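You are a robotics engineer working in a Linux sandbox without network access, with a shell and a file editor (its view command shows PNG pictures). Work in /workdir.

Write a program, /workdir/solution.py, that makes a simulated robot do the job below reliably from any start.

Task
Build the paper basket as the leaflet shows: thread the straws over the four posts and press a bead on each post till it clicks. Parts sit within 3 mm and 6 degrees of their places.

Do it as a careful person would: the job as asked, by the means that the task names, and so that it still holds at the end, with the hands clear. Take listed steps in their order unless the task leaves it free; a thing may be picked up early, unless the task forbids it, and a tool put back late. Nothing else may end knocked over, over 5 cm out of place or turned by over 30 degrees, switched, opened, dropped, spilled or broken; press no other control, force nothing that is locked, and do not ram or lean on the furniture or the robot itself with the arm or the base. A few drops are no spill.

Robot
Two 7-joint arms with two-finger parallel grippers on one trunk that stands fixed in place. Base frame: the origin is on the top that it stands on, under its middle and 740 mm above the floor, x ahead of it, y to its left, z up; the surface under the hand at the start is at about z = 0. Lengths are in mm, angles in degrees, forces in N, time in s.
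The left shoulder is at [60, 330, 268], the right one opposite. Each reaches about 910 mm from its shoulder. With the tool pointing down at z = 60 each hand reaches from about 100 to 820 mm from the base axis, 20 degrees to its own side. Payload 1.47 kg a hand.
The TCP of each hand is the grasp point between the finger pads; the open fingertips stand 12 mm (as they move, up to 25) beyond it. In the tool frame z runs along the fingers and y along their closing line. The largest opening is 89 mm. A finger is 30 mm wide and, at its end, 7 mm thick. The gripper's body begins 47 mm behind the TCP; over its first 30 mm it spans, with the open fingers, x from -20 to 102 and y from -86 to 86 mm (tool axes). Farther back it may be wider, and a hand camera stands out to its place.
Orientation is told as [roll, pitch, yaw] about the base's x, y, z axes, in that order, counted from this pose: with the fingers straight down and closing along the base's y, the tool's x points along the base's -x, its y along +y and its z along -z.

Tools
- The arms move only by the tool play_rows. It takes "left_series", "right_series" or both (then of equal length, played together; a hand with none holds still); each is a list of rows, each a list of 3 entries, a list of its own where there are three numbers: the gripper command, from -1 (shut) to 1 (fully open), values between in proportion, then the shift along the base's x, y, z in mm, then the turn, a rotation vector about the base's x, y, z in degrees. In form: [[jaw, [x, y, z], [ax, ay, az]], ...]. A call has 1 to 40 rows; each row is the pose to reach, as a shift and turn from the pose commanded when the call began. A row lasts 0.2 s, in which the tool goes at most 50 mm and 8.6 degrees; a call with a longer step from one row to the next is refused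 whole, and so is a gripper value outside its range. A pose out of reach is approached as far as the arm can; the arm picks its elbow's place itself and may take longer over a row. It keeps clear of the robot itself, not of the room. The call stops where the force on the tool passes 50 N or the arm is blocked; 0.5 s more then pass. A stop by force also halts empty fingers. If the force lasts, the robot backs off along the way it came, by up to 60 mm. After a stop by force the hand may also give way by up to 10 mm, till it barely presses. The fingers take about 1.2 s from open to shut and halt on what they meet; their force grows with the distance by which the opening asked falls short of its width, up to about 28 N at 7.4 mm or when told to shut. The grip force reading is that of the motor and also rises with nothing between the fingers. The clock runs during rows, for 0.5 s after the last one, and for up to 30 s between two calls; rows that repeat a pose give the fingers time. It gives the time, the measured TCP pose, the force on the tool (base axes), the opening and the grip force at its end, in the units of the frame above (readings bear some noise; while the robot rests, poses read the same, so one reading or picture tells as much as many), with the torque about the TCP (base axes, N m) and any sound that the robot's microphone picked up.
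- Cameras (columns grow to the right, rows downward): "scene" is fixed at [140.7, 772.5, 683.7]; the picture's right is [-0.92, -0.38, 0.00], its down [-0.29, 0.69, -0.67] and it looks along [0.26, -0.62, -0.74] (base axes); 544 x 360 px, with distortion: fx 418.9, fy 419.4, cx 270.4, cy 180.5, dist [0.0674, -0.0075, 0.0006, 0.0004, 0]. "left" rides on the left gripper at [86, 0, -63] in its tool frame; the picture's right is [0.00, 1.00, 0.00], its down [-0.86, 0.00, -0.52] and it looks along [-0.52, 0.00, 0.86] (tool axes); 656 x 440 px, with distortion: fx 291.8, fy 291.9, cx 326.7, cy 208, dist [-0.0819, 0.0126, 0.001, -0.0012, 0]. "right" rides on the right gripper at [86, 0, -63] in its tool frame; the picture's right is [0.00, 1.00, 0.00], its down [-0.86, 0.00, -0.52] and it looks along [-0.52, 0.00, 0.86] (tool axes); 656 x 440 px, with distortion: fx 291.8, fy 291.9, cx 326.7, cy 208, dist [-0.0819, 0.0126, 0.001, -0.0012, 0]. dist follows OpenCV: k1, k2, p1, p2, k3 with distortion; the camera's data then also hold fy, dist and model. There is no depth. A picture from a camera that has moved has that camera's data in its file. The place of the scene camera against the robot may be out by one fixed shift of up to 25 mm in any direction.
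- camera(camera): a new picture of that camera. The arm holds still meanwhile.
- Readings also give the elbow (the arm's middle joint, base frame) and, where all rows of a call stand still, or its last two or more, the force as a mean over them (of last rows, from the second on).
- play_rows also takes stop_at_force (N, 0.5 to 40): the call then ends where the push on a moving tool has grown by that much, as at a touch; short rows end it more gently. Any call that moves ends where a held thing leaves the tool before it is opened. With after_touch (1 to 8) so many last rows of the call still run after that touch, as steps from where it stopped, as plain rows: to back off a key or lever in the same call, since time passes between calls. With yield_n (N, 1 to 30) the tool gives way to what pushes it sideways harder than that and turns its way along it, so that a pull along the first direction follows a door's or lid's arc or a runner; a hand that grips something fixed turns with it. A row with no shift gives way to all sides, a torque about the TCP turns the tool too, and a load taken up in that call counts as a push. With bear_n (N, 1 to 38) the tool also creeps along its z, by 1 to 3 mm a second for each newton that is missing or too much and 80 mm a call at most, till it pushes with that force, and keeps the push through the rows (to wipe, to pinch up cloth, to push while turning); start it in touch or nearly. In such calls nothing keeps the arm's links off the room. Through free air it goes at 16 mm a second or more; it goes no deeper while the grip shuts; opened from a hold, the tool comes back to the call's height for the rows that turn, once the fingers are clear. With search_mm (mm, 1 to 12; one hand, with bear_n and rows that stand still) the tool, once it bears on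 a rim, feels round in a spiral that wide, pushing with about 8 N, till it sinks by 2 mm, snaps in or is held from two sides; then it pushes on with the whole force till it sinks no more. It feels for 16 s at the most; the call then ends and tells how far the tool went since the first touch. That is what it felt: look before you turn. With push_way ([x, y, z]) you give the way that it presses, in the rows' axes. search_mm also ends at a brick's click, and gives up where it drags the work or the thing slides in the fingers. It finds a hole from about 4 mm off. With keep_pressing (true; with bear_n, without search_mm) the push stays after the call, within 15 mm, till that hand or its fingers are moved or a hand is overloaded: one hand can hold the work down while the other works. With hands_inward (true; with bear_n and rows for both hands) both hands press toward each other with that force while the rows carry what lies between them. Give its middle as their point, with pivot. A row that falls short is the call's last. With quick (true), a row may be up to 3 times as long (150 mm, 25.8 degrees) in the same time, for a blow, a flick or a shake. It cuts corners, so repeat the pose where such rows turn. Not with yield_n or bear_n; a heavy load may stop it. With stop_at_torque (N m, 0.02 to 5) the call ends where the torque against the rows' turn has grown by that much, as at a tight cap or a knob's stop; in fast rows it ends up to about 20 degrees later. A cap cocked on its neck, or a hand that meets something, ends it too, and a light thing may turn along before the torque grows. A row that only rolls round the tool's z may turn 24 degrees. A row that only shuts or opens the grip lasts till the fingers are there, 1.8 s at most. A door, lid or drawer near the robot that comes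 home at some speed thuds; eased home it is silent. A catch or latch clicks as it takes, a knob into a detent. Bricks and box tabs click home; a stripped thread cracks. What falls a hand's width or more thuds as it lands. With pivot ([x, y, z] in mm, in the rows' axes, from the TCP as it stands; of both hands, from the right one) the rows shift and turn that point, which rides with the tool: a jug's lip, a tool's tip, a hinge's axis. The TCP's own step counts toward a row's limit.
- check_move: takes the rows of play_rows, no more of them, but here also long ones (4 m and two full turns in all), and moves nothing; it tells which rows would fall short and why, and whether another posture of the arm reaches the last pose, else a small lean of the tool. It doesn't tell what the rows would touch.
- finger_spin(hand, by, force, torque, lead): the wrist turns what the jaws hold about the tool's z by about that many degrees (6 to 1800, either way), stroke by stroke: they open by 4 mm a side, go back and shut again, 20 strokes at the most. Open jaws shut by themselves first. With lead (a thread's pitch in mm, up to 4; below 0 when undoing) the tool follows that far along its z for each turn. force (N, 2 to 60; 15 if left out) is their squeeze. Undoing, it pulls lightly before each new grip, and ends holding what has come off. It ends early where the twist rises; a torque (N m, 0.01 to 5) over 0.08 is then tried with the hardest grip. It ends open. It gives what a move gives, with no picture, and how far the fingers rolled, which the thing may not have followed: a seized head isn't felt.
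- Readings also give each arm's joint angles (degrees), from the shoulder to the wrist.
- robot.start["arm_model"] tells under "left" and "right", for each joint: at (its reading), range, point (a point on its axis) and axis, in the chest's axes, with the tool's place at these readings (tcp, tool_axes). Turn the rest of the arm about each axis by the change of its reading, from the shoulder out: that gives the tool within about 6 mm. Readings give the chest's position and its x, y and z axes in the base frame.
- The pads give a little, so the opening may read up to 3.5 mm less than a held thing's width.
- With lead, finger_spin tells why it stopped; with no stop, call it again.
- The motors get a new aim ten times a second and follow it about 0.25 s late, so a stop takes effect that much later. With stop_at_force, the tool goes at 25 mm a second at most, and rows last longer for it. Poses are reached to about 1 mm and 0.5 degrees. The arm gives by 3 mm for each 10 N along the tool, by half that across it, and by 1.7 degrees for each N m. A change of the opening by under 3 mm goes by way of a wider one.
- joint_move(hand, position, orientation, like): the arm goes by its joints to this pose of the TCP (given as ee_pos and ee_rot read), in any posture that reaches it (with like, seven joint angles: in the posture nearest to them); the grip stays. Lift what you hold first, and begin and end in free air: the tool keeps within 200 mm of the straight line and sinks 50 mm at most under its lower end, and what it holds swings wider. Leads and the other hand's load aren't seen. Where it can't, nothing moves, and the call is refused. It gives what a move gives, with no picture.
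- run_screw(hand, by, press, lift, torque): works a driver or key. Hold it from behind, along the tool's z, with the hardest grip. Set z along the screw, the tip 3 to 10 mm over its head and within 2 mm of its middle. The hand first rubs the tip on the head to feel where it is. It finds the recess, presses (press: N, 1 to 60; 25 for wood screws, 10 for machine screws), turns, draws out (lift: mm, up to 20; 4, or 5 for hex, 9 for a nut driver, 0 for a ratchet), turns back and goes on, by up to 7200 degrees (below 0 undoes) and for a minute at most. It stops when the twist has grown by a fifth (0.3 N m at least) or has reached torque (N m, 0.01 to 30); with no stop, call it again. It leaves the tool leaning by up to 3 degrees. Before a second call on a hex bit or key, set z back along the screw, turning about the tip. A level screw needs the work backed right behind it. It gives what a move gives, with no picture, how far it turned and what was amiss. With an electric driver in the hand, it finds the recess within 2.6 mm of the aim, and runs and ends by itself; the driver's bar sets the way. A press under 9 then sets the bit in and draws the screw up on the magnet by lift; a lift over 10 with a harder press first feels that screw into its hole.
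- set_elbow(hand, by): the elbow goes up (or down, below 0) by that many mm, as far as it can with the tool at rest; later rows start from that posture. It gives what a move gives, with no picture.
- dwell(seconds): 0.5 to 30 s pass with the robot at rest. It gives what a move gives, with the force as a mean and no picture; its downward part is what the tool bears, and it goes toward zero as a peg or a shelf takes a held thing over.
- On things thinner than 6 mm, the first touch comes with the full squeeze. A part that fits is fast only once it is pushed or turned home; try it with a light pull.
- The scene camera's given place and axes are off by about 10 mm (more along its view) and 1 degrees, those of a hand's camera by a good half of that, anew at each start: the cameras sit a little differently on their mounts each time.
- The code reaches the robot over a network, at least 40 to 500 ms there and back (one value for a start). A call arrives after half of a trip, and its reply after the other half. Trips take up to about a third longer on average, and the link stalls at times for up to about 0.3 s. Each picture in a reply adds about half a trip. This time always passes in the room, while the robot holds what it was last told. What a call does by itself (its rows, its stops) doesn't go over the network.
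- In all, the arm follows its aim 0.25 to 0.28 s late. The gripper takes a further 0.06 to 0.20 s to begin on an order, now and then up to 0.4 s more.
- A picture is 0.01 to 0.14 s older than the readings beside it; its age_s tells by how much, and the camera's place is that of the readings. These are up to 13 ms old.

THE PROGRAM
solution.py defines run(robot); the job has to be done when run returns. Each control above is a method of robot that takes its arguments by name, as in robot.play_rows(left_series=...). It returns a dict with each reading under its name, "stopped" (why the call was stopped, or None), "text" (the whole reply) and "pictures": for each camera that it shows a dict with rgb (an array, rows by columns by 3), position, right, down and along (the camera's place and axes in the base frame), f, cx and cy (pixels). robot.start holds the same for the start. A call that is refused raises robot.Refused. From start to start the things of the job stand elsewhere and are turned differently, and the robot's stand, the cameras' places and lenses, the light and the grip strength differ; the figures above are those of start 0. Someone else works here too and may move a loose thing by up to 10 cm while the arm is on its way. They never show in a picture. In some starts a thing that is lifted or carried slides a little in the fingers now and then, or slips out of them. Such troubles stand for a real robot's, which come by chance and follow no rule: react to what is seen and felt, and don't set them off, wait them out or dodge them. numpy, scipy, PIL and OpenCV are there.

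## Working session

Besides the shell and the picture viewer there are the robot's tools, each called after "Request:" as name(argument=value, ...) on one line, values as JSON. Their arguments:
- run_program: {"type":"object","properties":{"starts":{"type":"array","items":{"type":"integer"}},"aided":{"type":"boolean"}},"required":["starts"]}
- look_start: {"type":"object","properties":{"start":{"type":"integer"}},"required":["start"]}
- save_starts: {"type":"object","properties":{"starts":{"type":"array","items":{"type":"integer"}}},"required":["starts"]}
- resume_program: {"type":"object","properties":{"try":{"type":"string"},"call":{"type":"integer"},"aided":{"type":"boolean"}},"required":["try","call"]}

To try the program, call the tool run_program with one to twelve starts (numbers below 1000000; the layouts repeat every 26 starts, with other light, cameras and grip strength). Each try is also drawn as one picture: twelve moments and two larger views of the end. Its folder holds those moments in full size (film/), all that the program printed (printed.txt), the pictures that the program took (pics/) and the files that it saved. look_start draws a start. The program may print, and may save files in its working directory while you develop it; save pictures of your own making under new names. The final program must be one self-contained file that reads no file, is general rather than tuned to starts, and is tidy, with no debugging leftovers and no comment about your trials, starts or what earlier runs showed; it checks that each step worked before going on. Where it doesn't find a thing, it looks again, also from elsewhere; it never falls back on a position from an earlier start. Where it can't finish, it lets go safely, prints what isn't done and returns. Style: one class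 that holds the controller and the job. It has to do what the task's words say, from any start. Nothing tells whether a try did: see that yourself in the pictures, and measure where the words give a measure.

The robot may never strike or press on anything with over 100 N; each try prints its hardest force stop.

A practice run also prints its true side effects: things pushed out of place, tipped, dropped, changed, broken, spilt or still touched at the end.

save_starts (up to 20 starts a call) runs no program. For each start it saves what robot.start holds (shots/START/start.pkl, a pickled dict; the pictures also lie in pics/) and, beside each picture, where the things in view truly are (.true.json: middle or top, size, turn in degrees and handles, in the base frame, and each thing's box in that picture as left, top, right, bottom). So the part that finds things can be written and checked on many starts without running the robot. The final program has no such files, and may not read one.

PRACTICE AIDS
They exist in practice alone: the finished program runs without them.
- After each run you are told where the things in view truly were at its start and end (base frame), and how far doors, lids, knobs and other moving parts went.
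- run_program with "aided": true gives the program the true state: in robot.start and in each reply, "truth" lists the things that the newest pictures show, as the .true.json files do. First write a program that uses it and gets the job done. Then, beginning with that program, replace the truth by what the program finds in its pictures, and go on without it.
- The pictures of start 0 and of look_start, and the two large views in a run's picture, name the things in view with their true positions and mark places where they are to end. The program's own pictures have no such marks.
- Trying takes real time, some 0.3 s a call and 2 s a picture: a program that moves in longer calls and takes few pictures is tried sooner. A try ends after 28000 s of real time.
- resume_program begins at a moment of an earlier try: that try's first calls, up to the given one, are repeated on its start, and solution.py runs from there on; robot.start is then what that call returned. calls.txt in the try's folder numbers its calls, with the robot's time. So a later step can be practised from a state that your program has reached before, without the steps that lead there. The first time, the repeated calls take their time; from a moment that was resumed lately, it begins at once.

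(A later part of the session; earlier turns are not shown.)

```bash
cd /workdir && cat dev/tail.py dev/mk.sh dev/ed.py dev/sum.py dev/j.py && cat dev/off.py && ls runs | tail -50 && ls dev
```

```text
# ---- development only
import pickle as _pk, traceback as _tb, builtins as _bi
np.set_printoptions(suppress=True,linewidth=200)
_out=open('log.txt','w')
def print(*a,**k):
    _bi.print(*a,file=_out,**k); _out.flush()
    s=' '.join(map(str,a))
    if s.startswith(('Not done','Traceback','!')) or 'left the tool' in s: _bi.print(s[-700:] if s.startswith('Trace') else s[:110])
class _Rec:
    def __init__(s,r): s.r=r; s.seen=[]; s.start=r.start; s.Refused=r.Refused; s.log=[('start',{},s.strip(r.start))]; s.hook=None
    @staticmethod
    def strip(rep):
        rep=dict(rep); rep['pictures']={c:{k:v for k,v in p.items() if k!='rgb'} for c,p in rep.get('pictures',{}).items()}; return rep
    def news(s,rep):
        out=[]; rd=[e[2] for e in s.log if 'left_ee_pos' in e[2]][-1]
        r,l,y=rd['left_ee_rot']; ax=turn(y,l,r)@TOOL_DOWN
        first=not s.seen
        for t in list(s.start.get('truth',[]) if first else [])+list(rep.get('truth',[])):
            c=np.array(t.get('centre',[0,0,0]),float); h=(c-rd['left_ee_pos'])@ax
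            if np.linalg.norm(h-[0,0,20])<30 and rd['left_opening']<20: out.append('HELD %s tilt %s'%(h.round(1),t.get('tilt'))); continue
            if not any(n==t['name'] and np.linalg.norm(c-p)<2.5 for n,p in s.seen):
                s.seen.append((t['name'],c))
                if not first and c[1]>-30: out.append('%s %s y%s t%s'%(t['name'],c,t.get('yaw'),t.get('tilt')))
        return out or ''
    def __getattr__(s,n):
        def f(**kw):
            rep=(s.hook(n,kw) if s.hook else None) or getattr(s.r,n)(**kw); s.log.append((n,kw,s.strip(rep))); 
            if n=='play_rows' and 'left_series' in kw or n not in('play_rows','camera','check_move'):
                extra=[l.replace('the force on the tool changed by as much as was asked; the commanded pose now lies on the row\'s line, as far along as the tool got','touch').replace('; the commanded pose is now the measured one','')[:160] for l in rep['text'].split('\n') if not l.startswith(('left_','right_','chest','clock','left joints','right joints'))]
                print('      .%d t%.0f'%(len(s.log)-1,rep['clock']),rep['left_ee_pos'],rep['left_ee_rot'],'Fz',rep['left_wrist_force'][2],'op',rep['left_opening'],*['%s=%s'%(k[-5:],v) for k,v in kw.items() if 'series' not in k],extra or '')
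            elif n=='camera': print('      .%d pic %d'%(len(s.log)-1,sum(e[0]=='camera' for e in s.log)),s.news(rep))
            elif n=='check_move' and 'short' in rep['text']: print('      .%d'%(len(s.log)-1),rep['text'][:100])
            return rep
        return f
_run=run
def _main(rec): _run(rec)
def run(robot):
    rec=_Rec(robot)
    try: _main(rec)
    except Exception: print(_tb.format_exc())
    finally: _pk.dump(rec.log,open('log.pkl','wb'))
cat /workdir/main.py /workdir/dev/tail.py $@ > /workdir/solution.py
import re
class Ed:
    def __init__(s,f='/workdir/main.py'): s.f=f; s.s=open(f).read()
    def rep(s,a,b,cnt=1):
        assert s.s.count(a)>=1,a
        s.s=s.s.replace(a,b) if cnt==0 else s.s.replace(a,b,cnt)
    def fn(s,name,new,indent='    '):
        m=re.search(r'(?ms)^(?:%s@staticmethod\n)?%sdef %s\(.*?(?=^\n%s(?:def |@|# --)|^\n\n\S|\Z)'%(indent,indent,name,indent),s.s)
        assert m,name
        s.s=s.s[:m.start()]+(new.strip('\n')+'\n' if new.strip() else '')+s.s[m.end()+(0 if new.strip() else 1):]
    def save(s): open(s.f,'w').write(s.s)
import sys,glob,re,pickle,numpy as np
sys.path.insert(0,'/workdir')
for run in sorted(sum([glob.glob('/workdir/runs/'+a+'*') for a in sys.argv[1:]],[])):
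    L=open(run+'/log.txt').read().split('\n'); part=None; ev=[]
    for i,l in enumerate(L):
        if l.startswith('part '): part=l.split()[1]
        for key in ('left the tool','out of reach','blocked','NOT PLACED','pop','thud','Not done','Traceback','! ','hardest'):
            if key in l: ev.append('%s:%s@%d'%(part,key.strip(),i+1))
    log=pickle.load(open(run+'/log.pkl','rb'))
    J=np.array([r['left_joint angles'] for n,kw,r in log if 'left_joint angles' in r])
    print(run.split('/')[-1],'pics',sum(e[0]=='camera' for e in log),'j1',J[:,0].min(),J[:,0].max(),'j6min',J[:,5].min(),' '.join(ev[:14]))
import pickle,numpy as np,sys
np.set_printoptions(suppress=True,linewidth=200,precision=0)
log=pickle.load(open('/workdir/runs/%s/log.pkl'%sys.argv[1],'rb')); last=None
for i,(n,kw,r) in enumerate(log):
    if 'left_joint angles' in r and int(sys.argv[2])<=i<=int(sys.argv[3]):
        J=np.array(r['left_joint angles'])
        if last is None or np.abs(J-last).max()>12:
            print(i,np.array(r['left_ee_pos']),np.array(r['left_ee_rot'])[1:],J,np.array(r['left_elbow']), 'SHORT' if 'out of reach' in r.get('text','') else ''); last=J
"""offline replay helpers"""
import pickle,glob,sys,importlib,cv2,numpy as np
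sys.path.insert(0,'/workdir')
import main as M
np.set_printoptions(suppress=True,linewidth=200,precision=2)
class Fake:
    def __init__(s,run):
        s.log=pickle.load(open(run+'/log.pkl','rb')); s.files=sorted(glob.glob(run+'/pics/*_left.png'))
        s.cams=[i for i,e in enumerate(s.log) if e[0]=='camera' and e[1].get('camera')=='left']
        s.start=s.log[0][2]; s.Refused=Exception
    def camera(s,camera):
        rep=dict(s.log[s.cams[s.k-1]][2]); p=dict(rep['pictures']['left']); p['rgb']=cv2.imread(s.files[s.k])[...,::-1].copy()
        return {'pictures':{'left':p}}
def load(run):
    f=Fake(run); b=M.BasketBuilder(f); return f,b
def view(b,k):
    f=b.robot; f.k=k; i=f.cams[k-1]
    while 'left_ee_pos' not in f.log[i][2]: i-=1
    b.reading=f.log[i][2]
    return b.look()
def draw(b,v,pts,box=None,sc=5,extra=None,gamma=0.7):
    im=(np.clip(v.image*0.6,0,1)**gamma*255).astype(np.uint8)[...,::-1]
    px=b.project(v,pts)
    if box is None:
        c=px.mean(0).astype(int); box=(c[0]-45,c[1]-45,c[0]+45,c[1]+45)
    x0,y0,x1,y1=box
    im=cv2.copyMakeBorder(im,100,100,100,100,0)
    c=cv2.resize(im[y0+100:y1+100,x0+100:x1+100],None,fx=sc,fy=sc,interpolation=cv2.INTER_CUBIC)
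    for P,col in ((px,(0,0,255)),(extra,(0,255,0))):
        if P is None: continue
        for p in P: cv2.circle(c,tuple(((p-[x0,y0]+0.5)*sc-0.5).round().astype(int).tolist()),1,col,-1)
    return c[::-1,::-1].copy()
import re
from types import SimpleNamespace
def nums(s): return np.array([float(x) for x in re.findall(r'-?\d+\.?\d*(?:e-?\d+)?',s)])
def hovers(run):
    """yield builder, view, record for each in-hand picture of an aided run"""
    f,b=load(run); part=0; k=None; recs=[]
    for l in open(logfile(run)):
        if l.startswith('calibration'): cal=nums(l.split(']')[0])
        elif l.startswith('part '): part=int(l.split()[1])
        elif re.match(r'\s+\.\d+ pic',l): k=int(l.split()[2])
        elif l.startswith('  in hand'): recs.append((part,k,nums(l.split(']')[0])))
    b.mount_error=cal[3:]
    for part,k,guess in recs:
        v=view(b,k); T=f.log[f.cams[k-1]][2]['truth']
        tb=[t for t in T if t['name']=='basket base']
        if not tb: continue
        base=np.array([*tb[0]['centre'][:2],tb[0]['yaw']],float)
        H=[((np.array(t['centre'])-v.pose[:3])@v.axes,t) for t in T]
        h,t=min(H,key=lambda a:np.linalg.norm(a[0]-[0,0,20]))
        kind='bead' if part>=10 else M.LAYERS[part//2]
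        b.base=base; b.placed=[placed(b,i) for i in range(part)]
        b.held=SimpleNamespace(kind=kind,middle=guess[:3],axes=M.TOOL_DOWN,half=M.BEAD_HALF if part>=10 else M.STRAW_HALF,width=13,felt=False)
        yield b,v,SimpleNamespace(run=run[-10:],part=part,k=k,kind=kind,guess=guess,true=h,base=base,thing=t)
def placed(b,i): return M.leaflet_steps()[i]
def show(b,v,sc=2,gamma=0.7,box=None):
    m,res=b.last_fit; _,pts,px,out=m[0]
    im=(np.clip(v.image*0.6,0,1)**gamma*255).astype(np.uint8)[...,::-1]
    x0,y0,x1,y1=box or (0,0,656,440)
    c=cv2.resize(im[y0:y1,x0:x1],None,fx=sc,fy=sc,interpolation=cv2.INTER_CUBIC)
    for p,r in zip(px,res):
        cv2.circle(c,tuple(((p-[x0,y0]+0.5)*sc-0.5).round().astype(int).tolist()),1,(0,255,0) if abs(r)<0.8 else (0,0,255),-1)
    return c[::-1,::-1].copy()
PAL=np.array([[0,0,0],[170,170,170],[230,170,90],[90,140,190],[255,0,255],[255,60,0],[50,50,50],[200,60,120],[180,180,0],[0,220,240]],np.uint8)
def lab(l): return PAL[l]
def mapimg(m): return PAL[m][::-1,::-1].copy()
import os
def logfile(run): return run+'/log.txt' if os.path.exists(run+'/log.txt') else run+'/printed.txt'
def calib(run): return [nums(l.split(']')[0]) for l in open(logfile(run)) if l.startswith('calibration')][-1]
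002_start1
004_start0
005_start0
006_start0
007_start0
008_start0
009_start0
010_start0
011_start11
011_start16
011_start3
011_start5
012_start2
012_start4
012_start6
012_start7
013_start4
014_start10
014_start12
014_start13
014_start14
014_start15
014_start17
014_start18
014_start19
014_start20
014_start21
014_start8
014_start9
a.png
b.png
ba0.py
cal_left.npy
cal_right.npy
cases.py
col.py
e.py
ed.py
geo.py
j.py
lib0.py
main_v1.py
main_v2.py
mk.sh
mont.py
off.py
sheet.py
sheet0.png
sheet1.png
sheet2.png
sum.py
t1.py
t10.py
t11.py
t12.py
t13.py
t14.py
t15.py
t16.py
t2.py
t3.py
t4.py
t5.py
t6.py
t7.py
t8.py
t9.py
tail.py
x1.py
```

View /workdir/runs/014_start17/film.png

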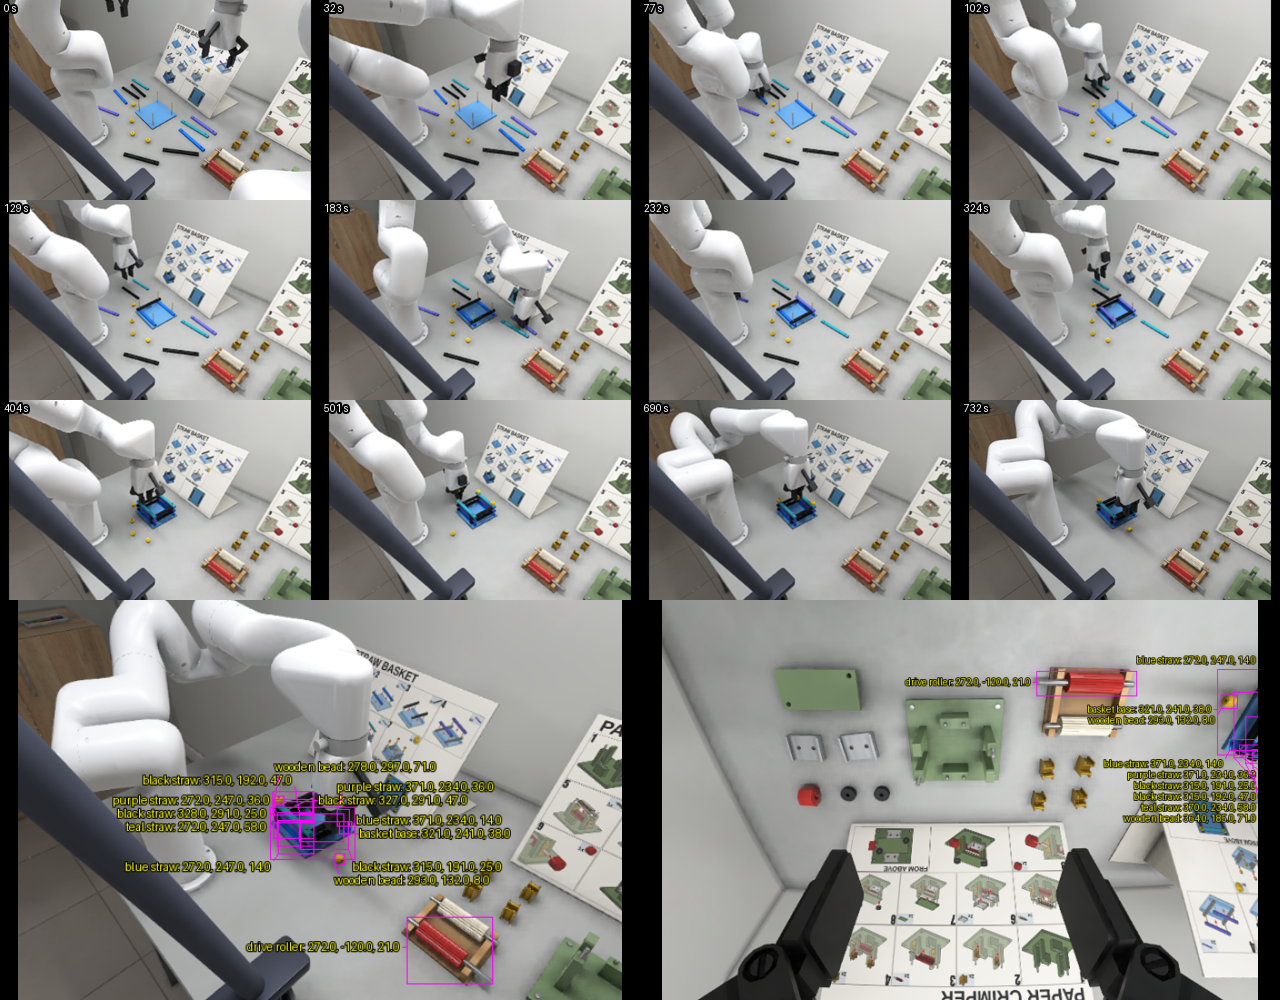

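```bash
cd /workdir && python3 dev/sum.py 014 012 && sed -n 318,420p runs/014_start17/log.txt | cut -c1-260
```

```text
Traceback (most recent call last):
  File "/workdir/dev/sum.py", line 4, in <module>
    L=open(run+'/log.txt').read().split('\n'); part=None; ev=[]
      ~~~~^^^^^^^^^^^^^^^^
FileNotFoundError: [Errno 2] No such file or directory: '/workdir/runs/012_start2/log.txt'
```

```bash
cd /workdir && python3 dev/sum.py 014 ; sed -n 300,440p runs/014_start17/log.txt | cut -c1-230
```

```text
014_start10 pics 65 j1 -50.8 94.7 j6min 21.4 2:left the tool@69 2:NOT PLACED@71
014_start12 pics 24 j1 -150.7 126.3 j6min -95.3 5:out of reach@148 5:out of reach@149 5:Traceback@150
014_start13 pics 56 j1 -61.6 41.4 j6min 21.2 
014_start14 pics 55 j1 -170.6 17.2 j6min 22.0 2:blocked@76 13:out of reach@347 13:out of reach@355 13:out of reach@378 13:Not done@378
014_start15 pics 64 j1 -58.2 40.4 j6min 21.3 
014_start17 pics 85 j1 -54.3 126.6 j6min 20.5 7:left the tool@198 7:thud@198 7:NOT PLACED@200 12:NOT PLACED@340 13:left the tool@379 13:NOT PLACED@394 13:NOT PLACED@412 13:blocked@434 13:NOT PLACED@439 13:NOT PLACED@457 13:blocked@479 13:blocked@488 13:NOT PLACED@493 13:NOT PLACED@511
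014_start18 pics 60 j1 -82.5 41.8 j6min 21.6 
014_start19 pics 60 j1 -44.4 66.0 j6min 20.6 
014_start20 pics 55 j1 -61.7 78.9 j6min 21.8 
014_start21 pics 60 j1 -131.9 33.3 j6min 21.7 11:blocked@279 11:NOT PLACED@284 11:NOT PLACED@302 11:NOT PLACED@320 11:NOT PLACED@338 11:NOT PLACED@356 11:NOT PLACED@374 11:Not done@381
014_start8 pics 42 j1 -52.6 50.7 j6min 21.2 0:left the tool@34 0:blocked@35 0:NOT PLACED@36 0:blocked@62 0:blocked@71 0:blocked@80 0:blocked@89 0:NOT PLACED@90 0:blocked@113 0:blocked@121 0:blocked@129 0:blocked@137 0:NOT PLACED@138 0:blocked@159
014_start9 pics 56 j1 -74.0 51.5 j6min 20.8 
      .229 t445 [210.3, 266.1, 29.5] [0.3, 50.0, -109.9] Fz -0.2 op 16.8 
      .230 t447 [181.2, 187.7, 119.7] [0.4, 49.9, -109.9] Fz 0.0 op 16.8 
  lay down at [ 154.  113.   30. -110.   50.    0.]
      .232 t450 [153.6, 113.2, 50.3] [0.3, 49.9, -109.9] Fz 0.7 op 16.8 
      .233 t452 [154.0, 112.8, 29.0] [0.3, 50.0, -109.9] Fz 0.6 op 16.8 force=3 ['stopped in row 6 (left hand): touch']
      .234 t454 [154.0, 112.9, 29.0] [0.3, 50.0, -109.9] Fz -0.3 op 30.0 
      .235 t456 [152.5, 111.6, 119.4] [0.3, 49.6, -110.0] Fz 0.4 op 30.0 
      .236 pic 53 ['wooden bead [157. 121.   8.] y24.0 t0']
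      .238 t461 [157.2, 120.4, 120.0] [0.0, 0.0, -125.5] Fz 1.0 op 30.0 
      .239 pic 54 
  seen bead [156. 120.] 0.0 grip [ 155.9  120.1   27.  -125.4    0.     0. ] 0 30.0 22.9 0
      .240 t464 [155.8, 119.2, 47.6] [-0.1, 0.1, -125.5] Fz 0.5 op 30.0 
      .241 t466 [155.4, 120.2, 27.5] [-0.1, 0.1, -125.5] Fz 0.3 op 30.0 force=4 
      .242 t468 [155.4, 120.3, 27.6] [-0.1, 0.1, -125.5] Fz -0.3 op 17.8 
      .243 t470 [155.0, 120.1, 119.5] [-0.1, 0.0, -125.4] Fz 0.1 op 17.8 
      .244 t472 [322.4, 252.6, 118.3] [0.1, 0.0, -96.8] Fz 0.8 op 17.8 
      .245 pic 55 ['HELD [ 1.3 -0.6 20.3] tilt 0']
  free [ 1.79 -0.51 19.41 -1.09 -0.  ] 47 60
  in hand [ 0.07  0.   20.1   0.    0.  ] [ 1.18 -0.55 20.1  -0.   -0.  ] 47 60
  base [320.5  241.17 -96.94] 127 134
      .246 t475 [375.6, 283.2, 108.7] [0.0, 0.0, -96.8] Fz -0.2 op 17.8 
      .247 t479 [376.1, 283.0, 91.1] [0.0, 0.0, -96.8] Fz 0.2 op 17.8 force=3 ['heard: snap', 'stopped in row 14 (left hand): touch']
  pressed 3 0.5
  home [-0.5 -0.5  0.5  0.1 -0.   0. ] -13.5
      .248 t481 [377.0, 283.9, 91.2] [0.0, 0.0, -96.8] Fz 0.2 op 29.9 
      .249 t482 [375.9, 283.1, 120.5] [0.1, 0.0, -96.8] Fz 0.3 op 29.9 
      .250 pic 56 ['wooden bead [376. 285.  71.] y52.0 t0']
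  share 1.0
part 12
      .252 t486 [192.7, 147.6, 119.6] [0.0, 0.1, -113.5] Fz 0.3 op 29.9 
      .253 pic 57 
  seen bead [193.9 148.7] 0.0 grip [ 194.1  149.    27.  -113.5    0.     0. ] 0 30.0 15.6 0
      .254 t489 [194.3, 147.0, 46.2] [-0.3, 0.1, -113.5] Fz 0.2 op 29.9 
      .255 t491 [194.2, 149.0, 25.6] [-0.2, 0.0, -113.5] Fz -0.4 op 29.9 force=4 
      .256 t493 [194.2, 149.0, 25.7] [-0.2, 0.0, -113.5] Fz 1.1 op 16.7 
      .257 t495 [197.3, 149.8, 120.1] [-0.1, 0.0, -113.4] Fz 1.1 op 16.7 
      .258 t497 [321.6, 254.4, 121.1] [0.0, -0.1, -97.3] Fz -0.5 op 16.4 
      .259 pic 58 ['wooden bead [322. 255. 145.] y38.0 t2']
  free [ 8.13 -0.88 15.21 -8.48  0.  ] 14 58
  in hand [-0.4 -0.  18.2  0.   0. ] [ 8.16 -0.88 15.11 -9.02  0.  ] 14 58
  NOT PLACED
  lay down at [319. 353.  27. -97.   0.   0.]
      .261 t501 [317.1, 354.2, 48.1] [0.0, -0.1, -97.4] Fz -0.5 op 13.6 
      .262 t503 [318.7, 353.0, 24.9] [0.0, -0.1, -97.3] Fz -0.7 op 13.6 force=3 
      .263 t505 [318.6, 353.0, 25.0] [0.0, -0.1, -97.0] Fz 0.3 op 30.3 
      .264 t507 [319.2, 354.3, 119.5] [0.2, -0.1, -97.0] Fz 0.0 op 30.3 
      .265 pic 59 ['wooden bead [321. 354.   8.] y38.0 t0']
      .267 t511 [321.4, 353.8, 119.3] [0.0, -0.1, -99.9] Fz -0.8 op 30.3 
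      .268 pic 60 
  base [320.59 241.06 -97.28] 87 97
  seen bead [320.2 352.7] 0.0 grip [ 320.3  353.    27.  -100.     0.     0. ] 0 30.0 23.2 0
      .269 t514 [319.4, 353.0, 47.1] [-0.1, -0.2, -99.8] Fz 0.0 op 30.3 
      .270 t516 [319.9, 352.6, 27.4] [0.0, -0.1, -99.8] Fz -0.3 op 30.3 force=4 
      .271 t518 [319.8, 352.6, 27.4] [0.0, -0.1, -99.9] Fz 0.2 op 16.9 
      .272 t520 [319.0, 353.7, 120.1] [0.0, -0.1, -99.8] Fz 0.1 op 16.9 
      .273 t521 [319.8, 250.7, 120.3] [0.0, -0.2, -97.3] Fz 0.1 op 16.9 
      .274 pic 61 ['HELD [ 2.4 -0.1 19.3] tilt 0']
  free [ 1.62 -0.49 19.77  0.22 -0.  ] 45 60
  in hand [ 0.21  0.   19.9   0.    0.  ] [ 1.49 -0.5  19.9   0.    0.  ] 45 60
  base [320.96 240.69 -97.17] 154 160
      .275 t525 [276.9, 295.0, 108.7] [-0.1, -0.2, -97.3] Fz 0.3 op 16.9 
      .276 t529 [277.3, 295.3, 90.9] [-0.1, -0.1, -97.3] Fz 0.8 op 16.9 force=3 ['heard: snap', 'stopped in row 15 (left hand): touch']
  pressed 3 0.5
  home [-0.6  0.3  0.5 -0.1 -0.1 -0.1] -13.5
      .277 t530 [277.7, 295.0, 90.8] [-0.1, -0.1, -97.3] Fz -0.5 op 30.1 
      .278 t532 [277.9, 294.4, 120.1] [0.0, -0.1, -97.3] Fz 0.3 op 30.1 
      .279 pic 62 ['purple straw [371. 234.  36.] y-97.0 t0', 'wooden bead [278. 297.  71.] y39.0 t0']
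  share 1.0
part 13
      .281 t537 [124.1, 134.2, 119.9] [0.2, 50.1, -120.3] Fz -0.5 op 30.1 
      .282 pic 63 
  base [322.21 239.99 -97.65] 188 200
  seen bead [173.3 217. ] 0.0 grip [ 167.2  208.    29.6 -120.5   50.     0. ] 0 30.0 41.6 1
      .283 t540 [168.2, 208.8, 49.1] [0.0, 50.1, -120.3] Fz -0.1 op 30.1 
      .284 t542 [168.7, 209.0, 29.0] [0.1, 50.1, -120.2] Fz -0.7 op 30.1 force=4 
      .285 t544 [168.6, 209.1, 28.9] [0.1, 50.0, -120.3] Fz 0.1 op 16.7 
      .286 t546 [125.6, 136.7, 120.1] [0.0, 50.1, -120.3] Fz -0.9 op 16.7 
  lay down at [ 134.  106.   30. -120.   50.    0.]
      .288 t551 [132.4, 107.1, 48.0] [0.1, 50.0, -120.2] Fz -0.7 op 15.0 
      .289 t552 [132.3, 107.2, 48.2] [0.1, 50.0, -120.3] Fz -0.2 op 0.0 force=3 ['stopped in row 1 (left hand): the held thing left the tool']
      .290 t554 [132.3, 107.2, 48.1] [0.1, 50.0, -120.3] Fz -0.7 op 30.1 
      .291 t556 [133.2, 107.3, 120.4] [0.1, 49.8, -120.2] Fz -0.8 op 30.1 
      .292 pic 64 ['wooden bead [143. 124.   8.] y-30.0 t90']
      .294 t560 [143.0, 123.6, 120.4] [-0.1, 0.0, -128.1] Fz 0.1 op 30.1 
      .295 pic 65 
  seen bead [142.2 122.7] 0.0 grip [ 142.9  123.8   27.  -128.1    0.     0. ] 0 30.0 37.3 0
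      .296 t563 [141.4, 122.2, 46.1] [-0.3, 0.2, -128.0] Fz 0.5 op 30.1 
      .297 t565 [141.4, 122.3, 26.4] [-0.1, 0.1, -128.1] Fz -0.4 op 30.1 force=4 
      .298 t567 [141.4, 122.5, 26.3] [-0.1, 0.1, -128.0] Fz 0.1 op 16.4 
      .299 t569 [144.0, 121.7, 120.5] [-0.1, 0.1, -128.0] Fz -0.6 op 16.4 
      .300 t574 [320.9, 231.4, 119.9] [-0.1, 0.2, 82.4] Fz 0.2 op 16.4 
      .301 pic 66 ['HELD [ 2.3 -0.4 17.9] tilt 93']
  free [ 2.53 -0.43 17.27 -2.45  0.  ] 36 60
  in hand [ 0.61  0.   18.8   0.    0.  ] [ 1.18 -0.42 18.8  -0.   -0.  ] 30 60
  NOT PLACED
  lay down at [ 294.  134.   27. -278.    0.    0.]
      .303 t578 [295.1, 136.2, 46.7] [-0.2, 0.2, 82.5] Fz 0.4 op 16.4 
      .304 t580 [294.3, 135.3, 26.5] [-0.1, 0.2, 82.4] Fz 0.7 op 16.4 force=3 ['stopped in row 6 (left hand): touch']
      .305 t582 [294.4, 135.3, 26.4] [-0.1, 0.2, 82.4] Fz 0.4 op 29.5 
      .306 t584 [294.0, 135.4, 121.6] [-0.3, 0.3, 82.4] Fz 0.3 op 29.5 
      .307 pic 67 ['wooden bead [294. 134.   8.] y172.0 t90']
      .309 t588 [295.4, 135.2, 119.9] [0.3, -0.1, 80.4] Fz 0.6 op 29.5 
      .310 pic 68 
  seen bead [294.3 135.2] 0.0 grip [ 295.   135.5   27.  -279.6    0.     0. ] 0 30.0 20.9 0
      .311 t591 [293.3, 134.6, 45.5] [0.3, -0.2, 80.4] Fz 0.6 op 29.5 
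      .312 t593 [293.5, 134.5, 26.2] [0.3, -0.1, 80.4] Fz -0.6 op 29.5 force=4 
      .313 t595 [293.4, 134.6, 26.2] [0.3, -0.1, 80.4] Fz 0.9 op 16.1 
      .314 t598 [294.1, 134.3, 120.8] [0.3, -0.1, 80.4] Fz -0.4 op 16.1 
      .315 t600 [320.4, 228.3, 117.7] [0.2, -0.2, 82.4] Fz -0.6 op 16.1 
      .316 pic 69 ['HELD [ 0.4  0.3 17.7] tilt 90']
  free [ 0.81 -0.35 17.41  1.13 -0.  ] 36 60
  in hand [-0.72 -0.   18.7   0.    0.  ] [-0.36 -0.44 18.7   0.    0.  ] 27 60
  NOT PLACED
  lay down at [ 294.  134.   27. -278.    0.    0.]
      .318 t604 [293.6, 133.3, 48.0] [0.1, -0.2, 82.4] Fz 0.6 op 16.1 
      .319 t606 [293.1, 133.2, 26.2] [0.2, -0.2, 82.4] Fz -0.2 op 16.1 force=3 ['stopped in row 6 (left hand): touch']
      .320 t608 [293.1, 133.1, 26.1] [0.2, -0.2, 82.4] Fz 0.5 op 29.7 
      .321 t610 [293.0, 132.1, 119.2] [0.0, -0.1, 82.4] Fz 0.3 op 29.7 
      .322 pic 70 
      .324 t615 [293.6, 134.4, 119.3] [-0.3, 0.1, 80.3] Fz -0.2 op 29.7 
      .325 pic 71 
  seen bead [293.4 134.2] 0.0 grip [ 293.8  134.6   27.  -279.9    0.     0. ] 0 30.0 21.8 0
      .326 t618 [292.8, 135.1, 46.8] [-0.2, 0.0, 79.9] Fz -0.1 op 29.7 
      .327 t620 [293.7, 134.4, 26.2] [-0.2, 0.0, 79.9] Fz 0.6 op 29.7 force=4 
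      .328 t622 [293.5, 134.3, 26.4] [-0.3, 0.1, 79.9] Fz -0.2 op 16.8 
      .329 t624 [292.5, 134.4, 120.2] [-0.3, 0.1, 79.8] Fz -0.2 op 16.8 
      .330 t626 [320.7, 229.9, 120.4] [-0.3, 0.0, 82.3] Fz 0.6 op 16.8 
      .331 pic 72 ['HELD [-0.1 -0.2 17.4] tilt 90']
  free [ 0.54 -0.33 16.84  1.    0.  ] 32 60
  in hand [ 0.12  0.   18.9   0.    0.  ] [ 0.69 -0.31 16.68  0.    0.  ] 33 60
  base [321.47 240.91 -97.04] 146 160
      .332 t629 [265.3, 199.3, 105.4] [-0.2, 0.2, 82.8] Fz 0.2 op 16.8 
      .333 t631 [265.7, 198.4, 101.9] [-0.2, 0.2, 82.8] Fz 1.1 op 16.8 force=3 ['stopped in row 5 (left hand): touch']
  pressed 3 14.7
  blocked [ 0.2  0.3 14.7 -0.2  0.2 -0.2] 0.7
      .334 t633 [320.1, 233.6, 121.0] [0.0, 0.0, 82.8] Fz -0.4 op 16.8 
      .335 pic 73 ['HELD [ 0.6  0.  17. ] tilt 91']
  free [ 0.8  -0.33 16.69  1.69  0.  ] 33 60
  in hand [ 0.69 -0.31 17.9   0.    0.  ] [-0.35 -0.4  17.9   0.    0.  ] 27 60
  NOT PLACED
  lay down at [ 294.  134.   27. -277.    0.    0.]
```

```bash
cd /workdir && sed -n 58,84p runs/014_start10/log.txt | cut -c1-230; echo; sed -n 186,212p runs/014_start17/log.txt | cut -c1-230; echo; sed -n 1,44p runs/014_start8/log.txt | cut -c1-230; python3 dev/j.py 014_start14 0 400 | head -70
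```

```text
      .43 pic 12 ['blue straw [314. 257.  14.] y-93.0 t0']
  share 0.82
part 2
      .45 t81 [318.6, 404.7, 119.0] [0.0, 0.0, -95.1] Fz 0.2 op 26.2 
      .46 pic 13 
  base [364.04 254.88 -93.12] 233 234
  seen black [318.7 404.9] 83.8 grip [318.5 405.6  27.  -95.1   0.    0. ] 0 26.0 14.6 0
      .47 t83 [318.8, 403.8, 46.9] [0.0, 0.0, -96.2] Fz 0.4 op 26.2 
      .48 t85 [319.0, 404.9, 27.4] [0.0, 0.0, -96.1] Fz -0.5 op 26.2 force=4 
      .49 t86 [319.0, 404.8, 27.5] [0.0, 0.0, -96.2] Fz 0.3 op 13.3 
      .50 t88 [321.2, 405.8, 120.4] [0.2, 0.0, -96.1] Fz 0.0 op 0.0 
      .51 t89 [321.4, 405.8, 120.2] [0.1, -0.1, -96.1] Fz 0.7 op 0.0 ['stopped in row 1 (left hand): the held thing left the tool']
      .52 pic 14 ['black straw [328. 467.   6.] y-92.0 t0']
  NOT PLACED
      .53 pic 15 
      .54 t91 [321.3, 405.7, 120.1] [0.1, 0.0, -96.1] Fz -0.2 op 26.1 
      .55 t93 [321.8, 405.8, 121.0] [0.0, 0.0, -96.1] Fz -1.0 op 26.1 
      .56 t95 [363.6, 254.7, 188.6] [-0.3, 15.0, -103.8] Fz 0.0 op 26.1 
      .57 pic 16 
  base [363.98 254.6  -93.14] 274 275
      .58 t100 [286.8, 428.8, 217.8] [0.3, 0.0, -90.0] Fz 0.3 op 26.1 
      .59 pic 17 
      .60 t104 [287.8, 91.2, 218.4] [0.2, 0.1, -90.1] Fz -0.1 op 26.1 
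      .61 pic 18 
      .63 t108 [362.2, 428.3, 117.6] [-0.2, -0.1, -83.9] Fz -0.1 op 26.1 
      .64 pic 19 
  seen black [363.8 426.8] 96.1 grip [363.8 427.   27.  -83.8   0.    0. ] 0 26.0 9.4 0

      .143 t280 [288.9, 429.2, 218.8] [0.1, -0.4, -89.5] Fz -0.1 op 25.8 
      .144 pic 32 
      .145 t285 [289.5, 90.1, 217.3] [0.1, -0.3, -89.6] Fz -0.8 op 25.8 
      .146 pic 33 
      .148 t290 [364.7, 390.7, 117.6] [0.0, -0.2, -87.8] Fz 0.4 op 25.8 
      .149 pic 34 
  base [320.34 242.   -96.62] 138 151
  seen black [363.6 392.5] 91.8 grip [364.1 393.3  27.  -88.    0.    0. ] 0 26.0 18.9 0
      .150 t293 [363.5, 392.2, 48.0] [-0.1, -0.3, -87.8] Fz 1.3 op 25.8 
      .151 t296 [362.3, 392.7, 26.4] [0.0, -0.2, -87.8] Fz -0.4 op 25.8 force=4 
      .152 t298 [362.3, 392.6, 26.5] [0.0, -0.2, -87.8] Fz 0.0 op 13.3 
      .153 t300 [362.9, 392.0, 121.7] [0.0, -0.3, -87.8] Fz 0.7 op 13.3 
      .154 t301 [362.0, 392.0, 121.0] [0.0, -0.3, -87.8] Fz -0.1 op 0.0 ['heard: thud', 'stopped in row 1 (left hand): the held thing left the tool']
      .155 pic 35 
  NOT PLACED
      .156 pic 36 
      .157 t304 [362.3, 392.0, 121.1] [0.0, -0.3, -87.8] Fz -0.2 op 26.0 
      .158 t306 [362.0, 392.3, 121.1] [-0.1, -0.3, -87.8] Fz -0.7 op 26.0 
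      .159 t308 [321.5, 239.1, 189.8] [-0.2, 15.1, -108.7] Fz 0.3 op 26.0 
      .160 pic 37 
  base [320.79 241.79 -97.02] 212 239
      .161 t315 [292.2, 431.0, 218.9] [-0.1, 0.0, -89.9] Fz -0.6 op 26.0 
      .162 pic 38 
      .163 t319 [290.3, 89.3, 219.9] [-0.1, 0.2, -90.0] Fz 0.5 op 26.0 
      .164 pic 39 
      .166 t324 [365.8, 396.0, 119.1] [-0.1, 0.1, -87.7] Fz -0.5 op 26.0 
      .167 pic 40 

      .2 t6 [341.3, 259.5, 229.4] [-0.2, 0.1, -90.1] Fz 0.3 op 25.5 
      .3 pic 1 
      .4 t14 [345.5, 233.8, 124.5] [0.1, 0.0, 61.2] Fz -0.3 op 25.5 
      .5 pic 2 
      .6 t17 [346.4, 234.8, 189.2] [0.2, 14.9, 161.5] Fz -0.2 op 25.5 
      .7 pic 3 
      .8 t21 [347.3, 233.7, 124.8] [0.0, -0.1, -98.5] Fz 0.0 op 25.5 
      .9 pic 4 
      .10 t23 [290.4, 430.5, 221.9] [0.0, 0.0, -90.0] Fz 0.8 op 25.5 
      .11 pic 5 
      .12 t26 [290.0, 88.5, 216.8] [-0.1, 0.2, -90.1] Fz 0.8 op 25.5 
      .13 pic 6 
calibration [342.19 234.69 -96.9    0.74  -3.7    6.45  -0.2   -0.03   0.38] 1721 1801
blue [([272.9, 398.4], 96), ([307.8, 66.8], 95)]
black [([128.3, 183.6], 68), ([242.5, 66.0], 95), ([318.4, 431.0], 90), ([370.5, 388.3], 94)]
purple [([201.5, 452.9], 106), ([448.0, 151.2], 82)]
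teal [([354.7, 53.6], 80), ([481.1, 425.5], 98)]
bead [([183.9, 191.9], 0), ([213.1, 280.3], 0), ([225.3, 237.2], 0), ([221.6, 350.4], 0)]
part 0
      .15 t35 [307.8, 66.7, 119.3] [0.0, 0.0, 95.0] Fz 0.6 op 25.5 
      .16 pic 7 
  base [342.42 234.84 -96.98] 254 277
  seen blue [307.8  69. ] 95.2 grip [ 307.8   66.8   27.  -264.8    0.     0. ] 0 26.0 15.1 0
      .17 t37 [307.6, 67.9, 46.3] [0.1, -0.1, 95.1] Fz 0.5 op 25.5 
      .18 t39 [306.8, 68.3, 27.0] [0.0, -0.1, 95.1] Fz 0.9 op 25.5 force=4 
      .19 t40 [306.8, 68.3, 26.8] [0.0, 0.0, 95.1] Fz 0.1 op 13.2 
      .20 t42 [308.0, 69.2, 120.9] [0.0, 0.0, 95.1] Fz -0.6 op 13.2 
      .21 t43 [380.0, 231.7, 119.0] [-0.2, 0.0, 83.1] Fz -0.2 op 13.2 
      .22 pic 8 ['HELD [ 1.7 -0.1 21. ] tilt 0']
  in hand [-0.59 -0.   21.3   0.    0.  ] [ 1.24 -0.06 21.3   0.07 -0.03] 63 63
  base [342.3  235.01 -96.88] 265 280
      .23 t45 [392.1, 231.0, 107.6] [-0.1, 0.0, 83.1] Fz -0.8 op 12.8 
      .24 t47 [391.9, 230.2, 90.2] [-0.1, 0.0, 83.0] Fz -0.2 op 12.8 force=3 
      .25 t50 [391.5, 230.0, 45.0] [-0.1, 0.0, 83.0] Fz -0.1 op 0.2 force=5 ['stopped in row 13 (left hand): the held thing left the tool']
  blocked [-0.5 -0.2 10.2 -0.1  0.1 -0.1] -58.8
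  NOT PLACED
      .26 pic 9 ['HELD [ 0.9 -0.6 31. ] tilt 0']
      .27 t52 [391.6, 230.2, 45.1] [-0.1, 0.0, 83.1] Fz 0.2 op 25.7 
      .28 t54 [391.3, 230.2, 119.8] [-0.2, 0.0, 83.0] Fz -0.6 op 25.7 
      .29 t59 [342.5, 234.5, 190.8] [0.3, 15.2, -108.4] Fz 0.6 op 25.7 
      .30 pic 10 ['blue straw [392. 229.  14.] y-97.0 t0']
  base [342.43 234.89 -96.86] 302 310
      .31 t63 [290.0, 433.5, 219.1] [0.1, 0.1, -90.0] Fz -0.2 op 25.7 
      .32 pic 11 
0 [386. 519. 362.] [0. 0.] [-66. -22.  28. 114.  10.  86. 140.] [ 54. 255. 555.] 
2 [342. 261. 229.] [ -0. -90.] [-25. -43.  32. 148.  23.  73.  82.] [-81. 231. 509.] 
4 [356. 254. 125.] [-0. 66.] [ 17. -24.  -3. 158.  -2.  45. -98.] [ -7. 352. 559.] 
6 [356. 256. 190.] [ 15. 166.] [ -2. -46.  16. 164.  17.  47. -14.] [-115.  311.  509.] 
8 [355. 254. 126.] [ -0. -95.] [-30. -32.  46. 157.  30.  51.  77.] [-30. 233. 533.] 
10 [289. 432. 221.] [ -0. -90.] [-44. -48.  16. 155.  13.  72.  53.] [-63. 192. 501.] 
12 [292.  89. 219.] [ -0. -90.] [-22. -51.  54. 140.  40.  78. 100.] [-117.  214.  479.] 
15 [318.  69. 122.] [ -0. -99.] [-32. -40.  75. 144.  46.  59.  91.] [-61. 193. 501.] 
17 [316.  71.  46.] [ -0. -99.] [-46. -35.  95. 146.  54.  44.  88.] [-24. 174. 508.] 
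20 [315.  70. 124.] [ -0. -98.] [-30. -39.  74. 144.  46.  58.  92.] [-61. 198. 505.] 
21 [399. 256. 120.] [  0. -84.] [-53. -32.  66. 149.  37.  52.  80.] [ 16. 190. 527.] 
25 [410. 256.  34.] [  0. -84.] [-85. -18. 102. 150.  36.  31.  82.] [101. 224. 543.] 
27 [412. 258. 120.] [  0. -84.] [-55. -28.  67. 147.  34.  50.  82.] [ 33. 204. 538.] 
30 [267. 436. 118.] [ -0. -83.] [-55. -48.  32. 170.  28.  56.  48.] [-23. 163. 499.] 
32 [270. 433.  46.] [ -0. -83.] [-55. -28.  40. 174.  34.  33.  49.] [ 28. 228. 543.] 
35 [269. 434. 122.] [ -0. -83.] [-54. -48.  31. 170.  28.  57.  50.] [-27. 163. 497.] 
36 [323. 247. 117.] [ -0. -84.] [-34. -46.  54. 161.  43.  59.  79.] [-72. 189. 495.] 
40 [310. 244.  36.] [ -0. -84.] [-36. -26.  67. 167.  49.  34.  81.] [  1. 224. 538.] 
42 [309. 244. 120.] [ -0. -84.] [-27. -47.  49. 164.  41.  59.  83.] [-91. 207. 493.] 
45 [314. 415. 119.] [  0. -88.] [-48. -37.  32. 164.  25.  50.  54.] [-15. 209. 529.] 
47 [316. 410.  47.] [ -0. -88.] [-50. -20.  39. 168.  26.  29.  56.] [ 48. 264. 559.] 
50 [317. 407. 121.] [  0. -88.] [-48. -37.  34. 164.  26.  51.  55.] [-15. 205. 526.] 
51 [358. 287. 119.] [   0. -174.] [-22. -27.  32. 159.  20.  46.  -1.] [-16. 271. 548.] 
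59 [354. 300.  46.] [  -0. -174.] [-25. -12.  34. 164.  15.  27.   1.] [ 56. 296. 564.] 
61 [356. 301. 118.] [  -0. -174.] [-21. -27.  29. 160.  18.  46.  -2.] [-19. 272. 548.] 
64 [352. 436. 120.] [ -0. -87.] [-50. -25.  32. 157.  18.  46.  59.] [ 30. 250. 553.] 
66 [352. 437.  46.] [ -0. -87.] [-54.  -9.  36. 161.  12.  27.  64.] [ 83. 307. 564.] 
69 [351. 435. 119.] [ -0. -87.] [-52. -25.  33. 157.  19.  46.  58.] [ 29. 244. 552.] 
70 [363. 214. 120.] [  -0. -174.] [-18. -23.  40. 154.  21.  46.  11.] [ -4. 274. 552.] 
74 [365. 201.  46.] [  -1. -174.] [-24.  -5.  48. 156.   9.  28.  22.] [ 86. 297. 562.] 
76 [363. 202. 121.] [  -1. -174.] [-17. -22.  41. 153.  20.  47.  13.] [  0. 276. 552.] 
79 [411.  75. 120.] [ -0. 103.] [ -8.   3.  44. 134.  -3.  44. -39.] [116. 300. 559.] 
81 [409.  79.  46.] [  0. 102.] [ -7.  15.  42. 137. -19.  33. -28.] [179. 311. 540.] 
84 [407.  79. 122.] [  0. 102.] [-12.   2.  48. 135.  -2.  44. -41.] [112. 301. 560.] 
85 [398. 256. 122.] [ 0. 96.] [-17. -16.  30. 151.  12.  44. -80.] [ 32. 292. 561.] 
89 [410. 256.  56.] [ 0. 96.] [-19.  -2.  31. 152.   2.  30. -74.] [104. 314. 563.] 
91 [408. 257. 120.] [ 0. 96.] [-17. -14.  29. 149.  10.  43. -80.] [ 42. 299. 563.] 
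94 [165. 166. 118.] [ 50. -96.] [-14. -71.  88. 143.  30.  95. 113.] [-196.  214.  364.] 
96 [176. 251.  50.] [ 50. -96.] [-11. -70. 100. 159.  41.  81. 111.] [-206.  228.  360.] 
99 [165. 166. 120.] [ 50. -95.] [-14. -70.  88. 143.  30.  95. 113.] [-193.  212.  368.] 
101 [222.   4.  50.] [  50. -121.] [-53. -40. 131. 119.  -4.  71. 138.] [-37. 134. 470.] 
107 [251.  56. 121.] [  -0. -120.] [-62.  35. 117. 151. -39.  54. 145.] [172. 440. 524.] 
109 [251.  54.  51.] [   0. -120.] [-47.  21.  97. 154. -38.  35. 143.] [166. 367. 542.] 
110 [251.  53.  27.] [   0. -120.] [-33.  18.  82. 154. -38.  29. 143.] [170. 341. 543.] 
112 [250.  55. 120.] [   0. -120.] [-63.  33. 118. 151. -37.  52. 144.] [164. 433. 525.] 
113 [321. 242. 120.] [  0. -84.] [-105.   52.  122.  160.  -47.   64.  152.] [ 48. 548. 470.] 
117 [311. 242.  57.] [  0. -84.] [-102.   43.  110.  165.  -57.   49.  155.] [ 67. 519. 497.] 
119 [312. 242. 122.] [ -0. -84.] [-107.   53.  124.  162.  -47.   65.  152.] [ 38. 551. 469.] 
122 [179.  95. 120.] [ 0. 94.] [-53.  69. 117. 161. -58.  78.  24.] [256. 514. 395.] 
124 [177.  98.  44.] [ 0. 94.] [-50.  63.  99. 164. -74.  66.  27.] [267. 492. 409.] 
127 [175.  96. 121.] [ 0. 94.] [-54.  68. 118. 161. -57.  78.  23.] [253. 513. 402.] 
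128 [356. 284. 120.] [  -0. -174.] [-98.  68. 111. 154. -62.  79.  63.] [ 71. 597. 392.] 
137 [129. 114. 120.] [ 0. 84.] [-54.  72. 124. 168. -54.  78.  20.] [251. 527. 389.] 
139 [131. 116.  48.] [-0. 85.] [-84.  30. 146. 176. -30.  34.  -4.] [100. 435. 545.] 
142 [127. 116. 122.] [-0. 85.] [-83.  50. 152. 171. -25.  58.  -4.] [105. 522. 491.] 
143 [366. 215. 119.] [   0. -174.] [-117.   24.  136.  154.  -23.   46.   44.] [ 54. 425. 554.] 
147 [366. 199.  69.] [  -0. -174.] [-110.   12.  131.  156.  -16.   34.   41.] [ 87. 370. 561.] 
149 [368. 201. 119.] [  -0. -174.] [-113.   22.  135.  152.  -22.   46.   46.] [ 64. 414. 552.] 
152 [418. 414. 121.] [  0. -92.] [-140.   16.  127.  146.  -18.   45.   89.] [ 45. 396. 560.] 
154 [417. 413.  48.] [  0. -92.] [-129.   -3.  117.  150.    6.   28.   71.] [122. 328. 560.] 
155 [418. 414.  26.] [  0. -92.] [-136.  -10.  126.  150.   20.   25.   61.] [146. 305. 551.] 
157 [416. 414. 122.] [  0. -92.] [-137.   18.  124.  147.  -22.   46.   92.] [ 40. 405. 553.] 
158 [400. 254. 119.] [  0. -84.] [-129.   17.  141.  150.  -16.   44.  121.] [ 57. 386. 563.] 
167 [364.  60. 119.] [-0. 89.] [-80.   4. 122. 139.  -6.  44. -45.] [106. 319. 560.] 
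169 [365.  64.  47.] [-0. 90.] [-87. -12. 130. 142.  18.  32. -63.] [ 95. 230. 548.] 
172 [363.  60. 122.] [-0. 90.] [-77.   6. 118. 139.  -7.  44. -43.] [108. 327. 562.] 
173 [325. 246. 119.] [-0. 96.] [-116.   42.  130.  161.  -38.   56.  -37.] [ 22. 502. 505.] 
182 [270. 153. 124.] [-0. 65.] [-97.  41. 135. 162. -34.  55. -48.] [ 73. 499. 516.] 
184 [270. 150.  47.] [-0. 65.] [-91.  23. 123. 166. -37.  33. -48.] [103. 420. 552.] 
187 [271. 153. 120.] [-0. 65.] [-97.  40. 134. 162. -35.  55. -48.] [ 75. 499. 513.] Exception ignored on flushing sys.stdout:
BrokenPipeError: [Errno 32] Broken pipe
```

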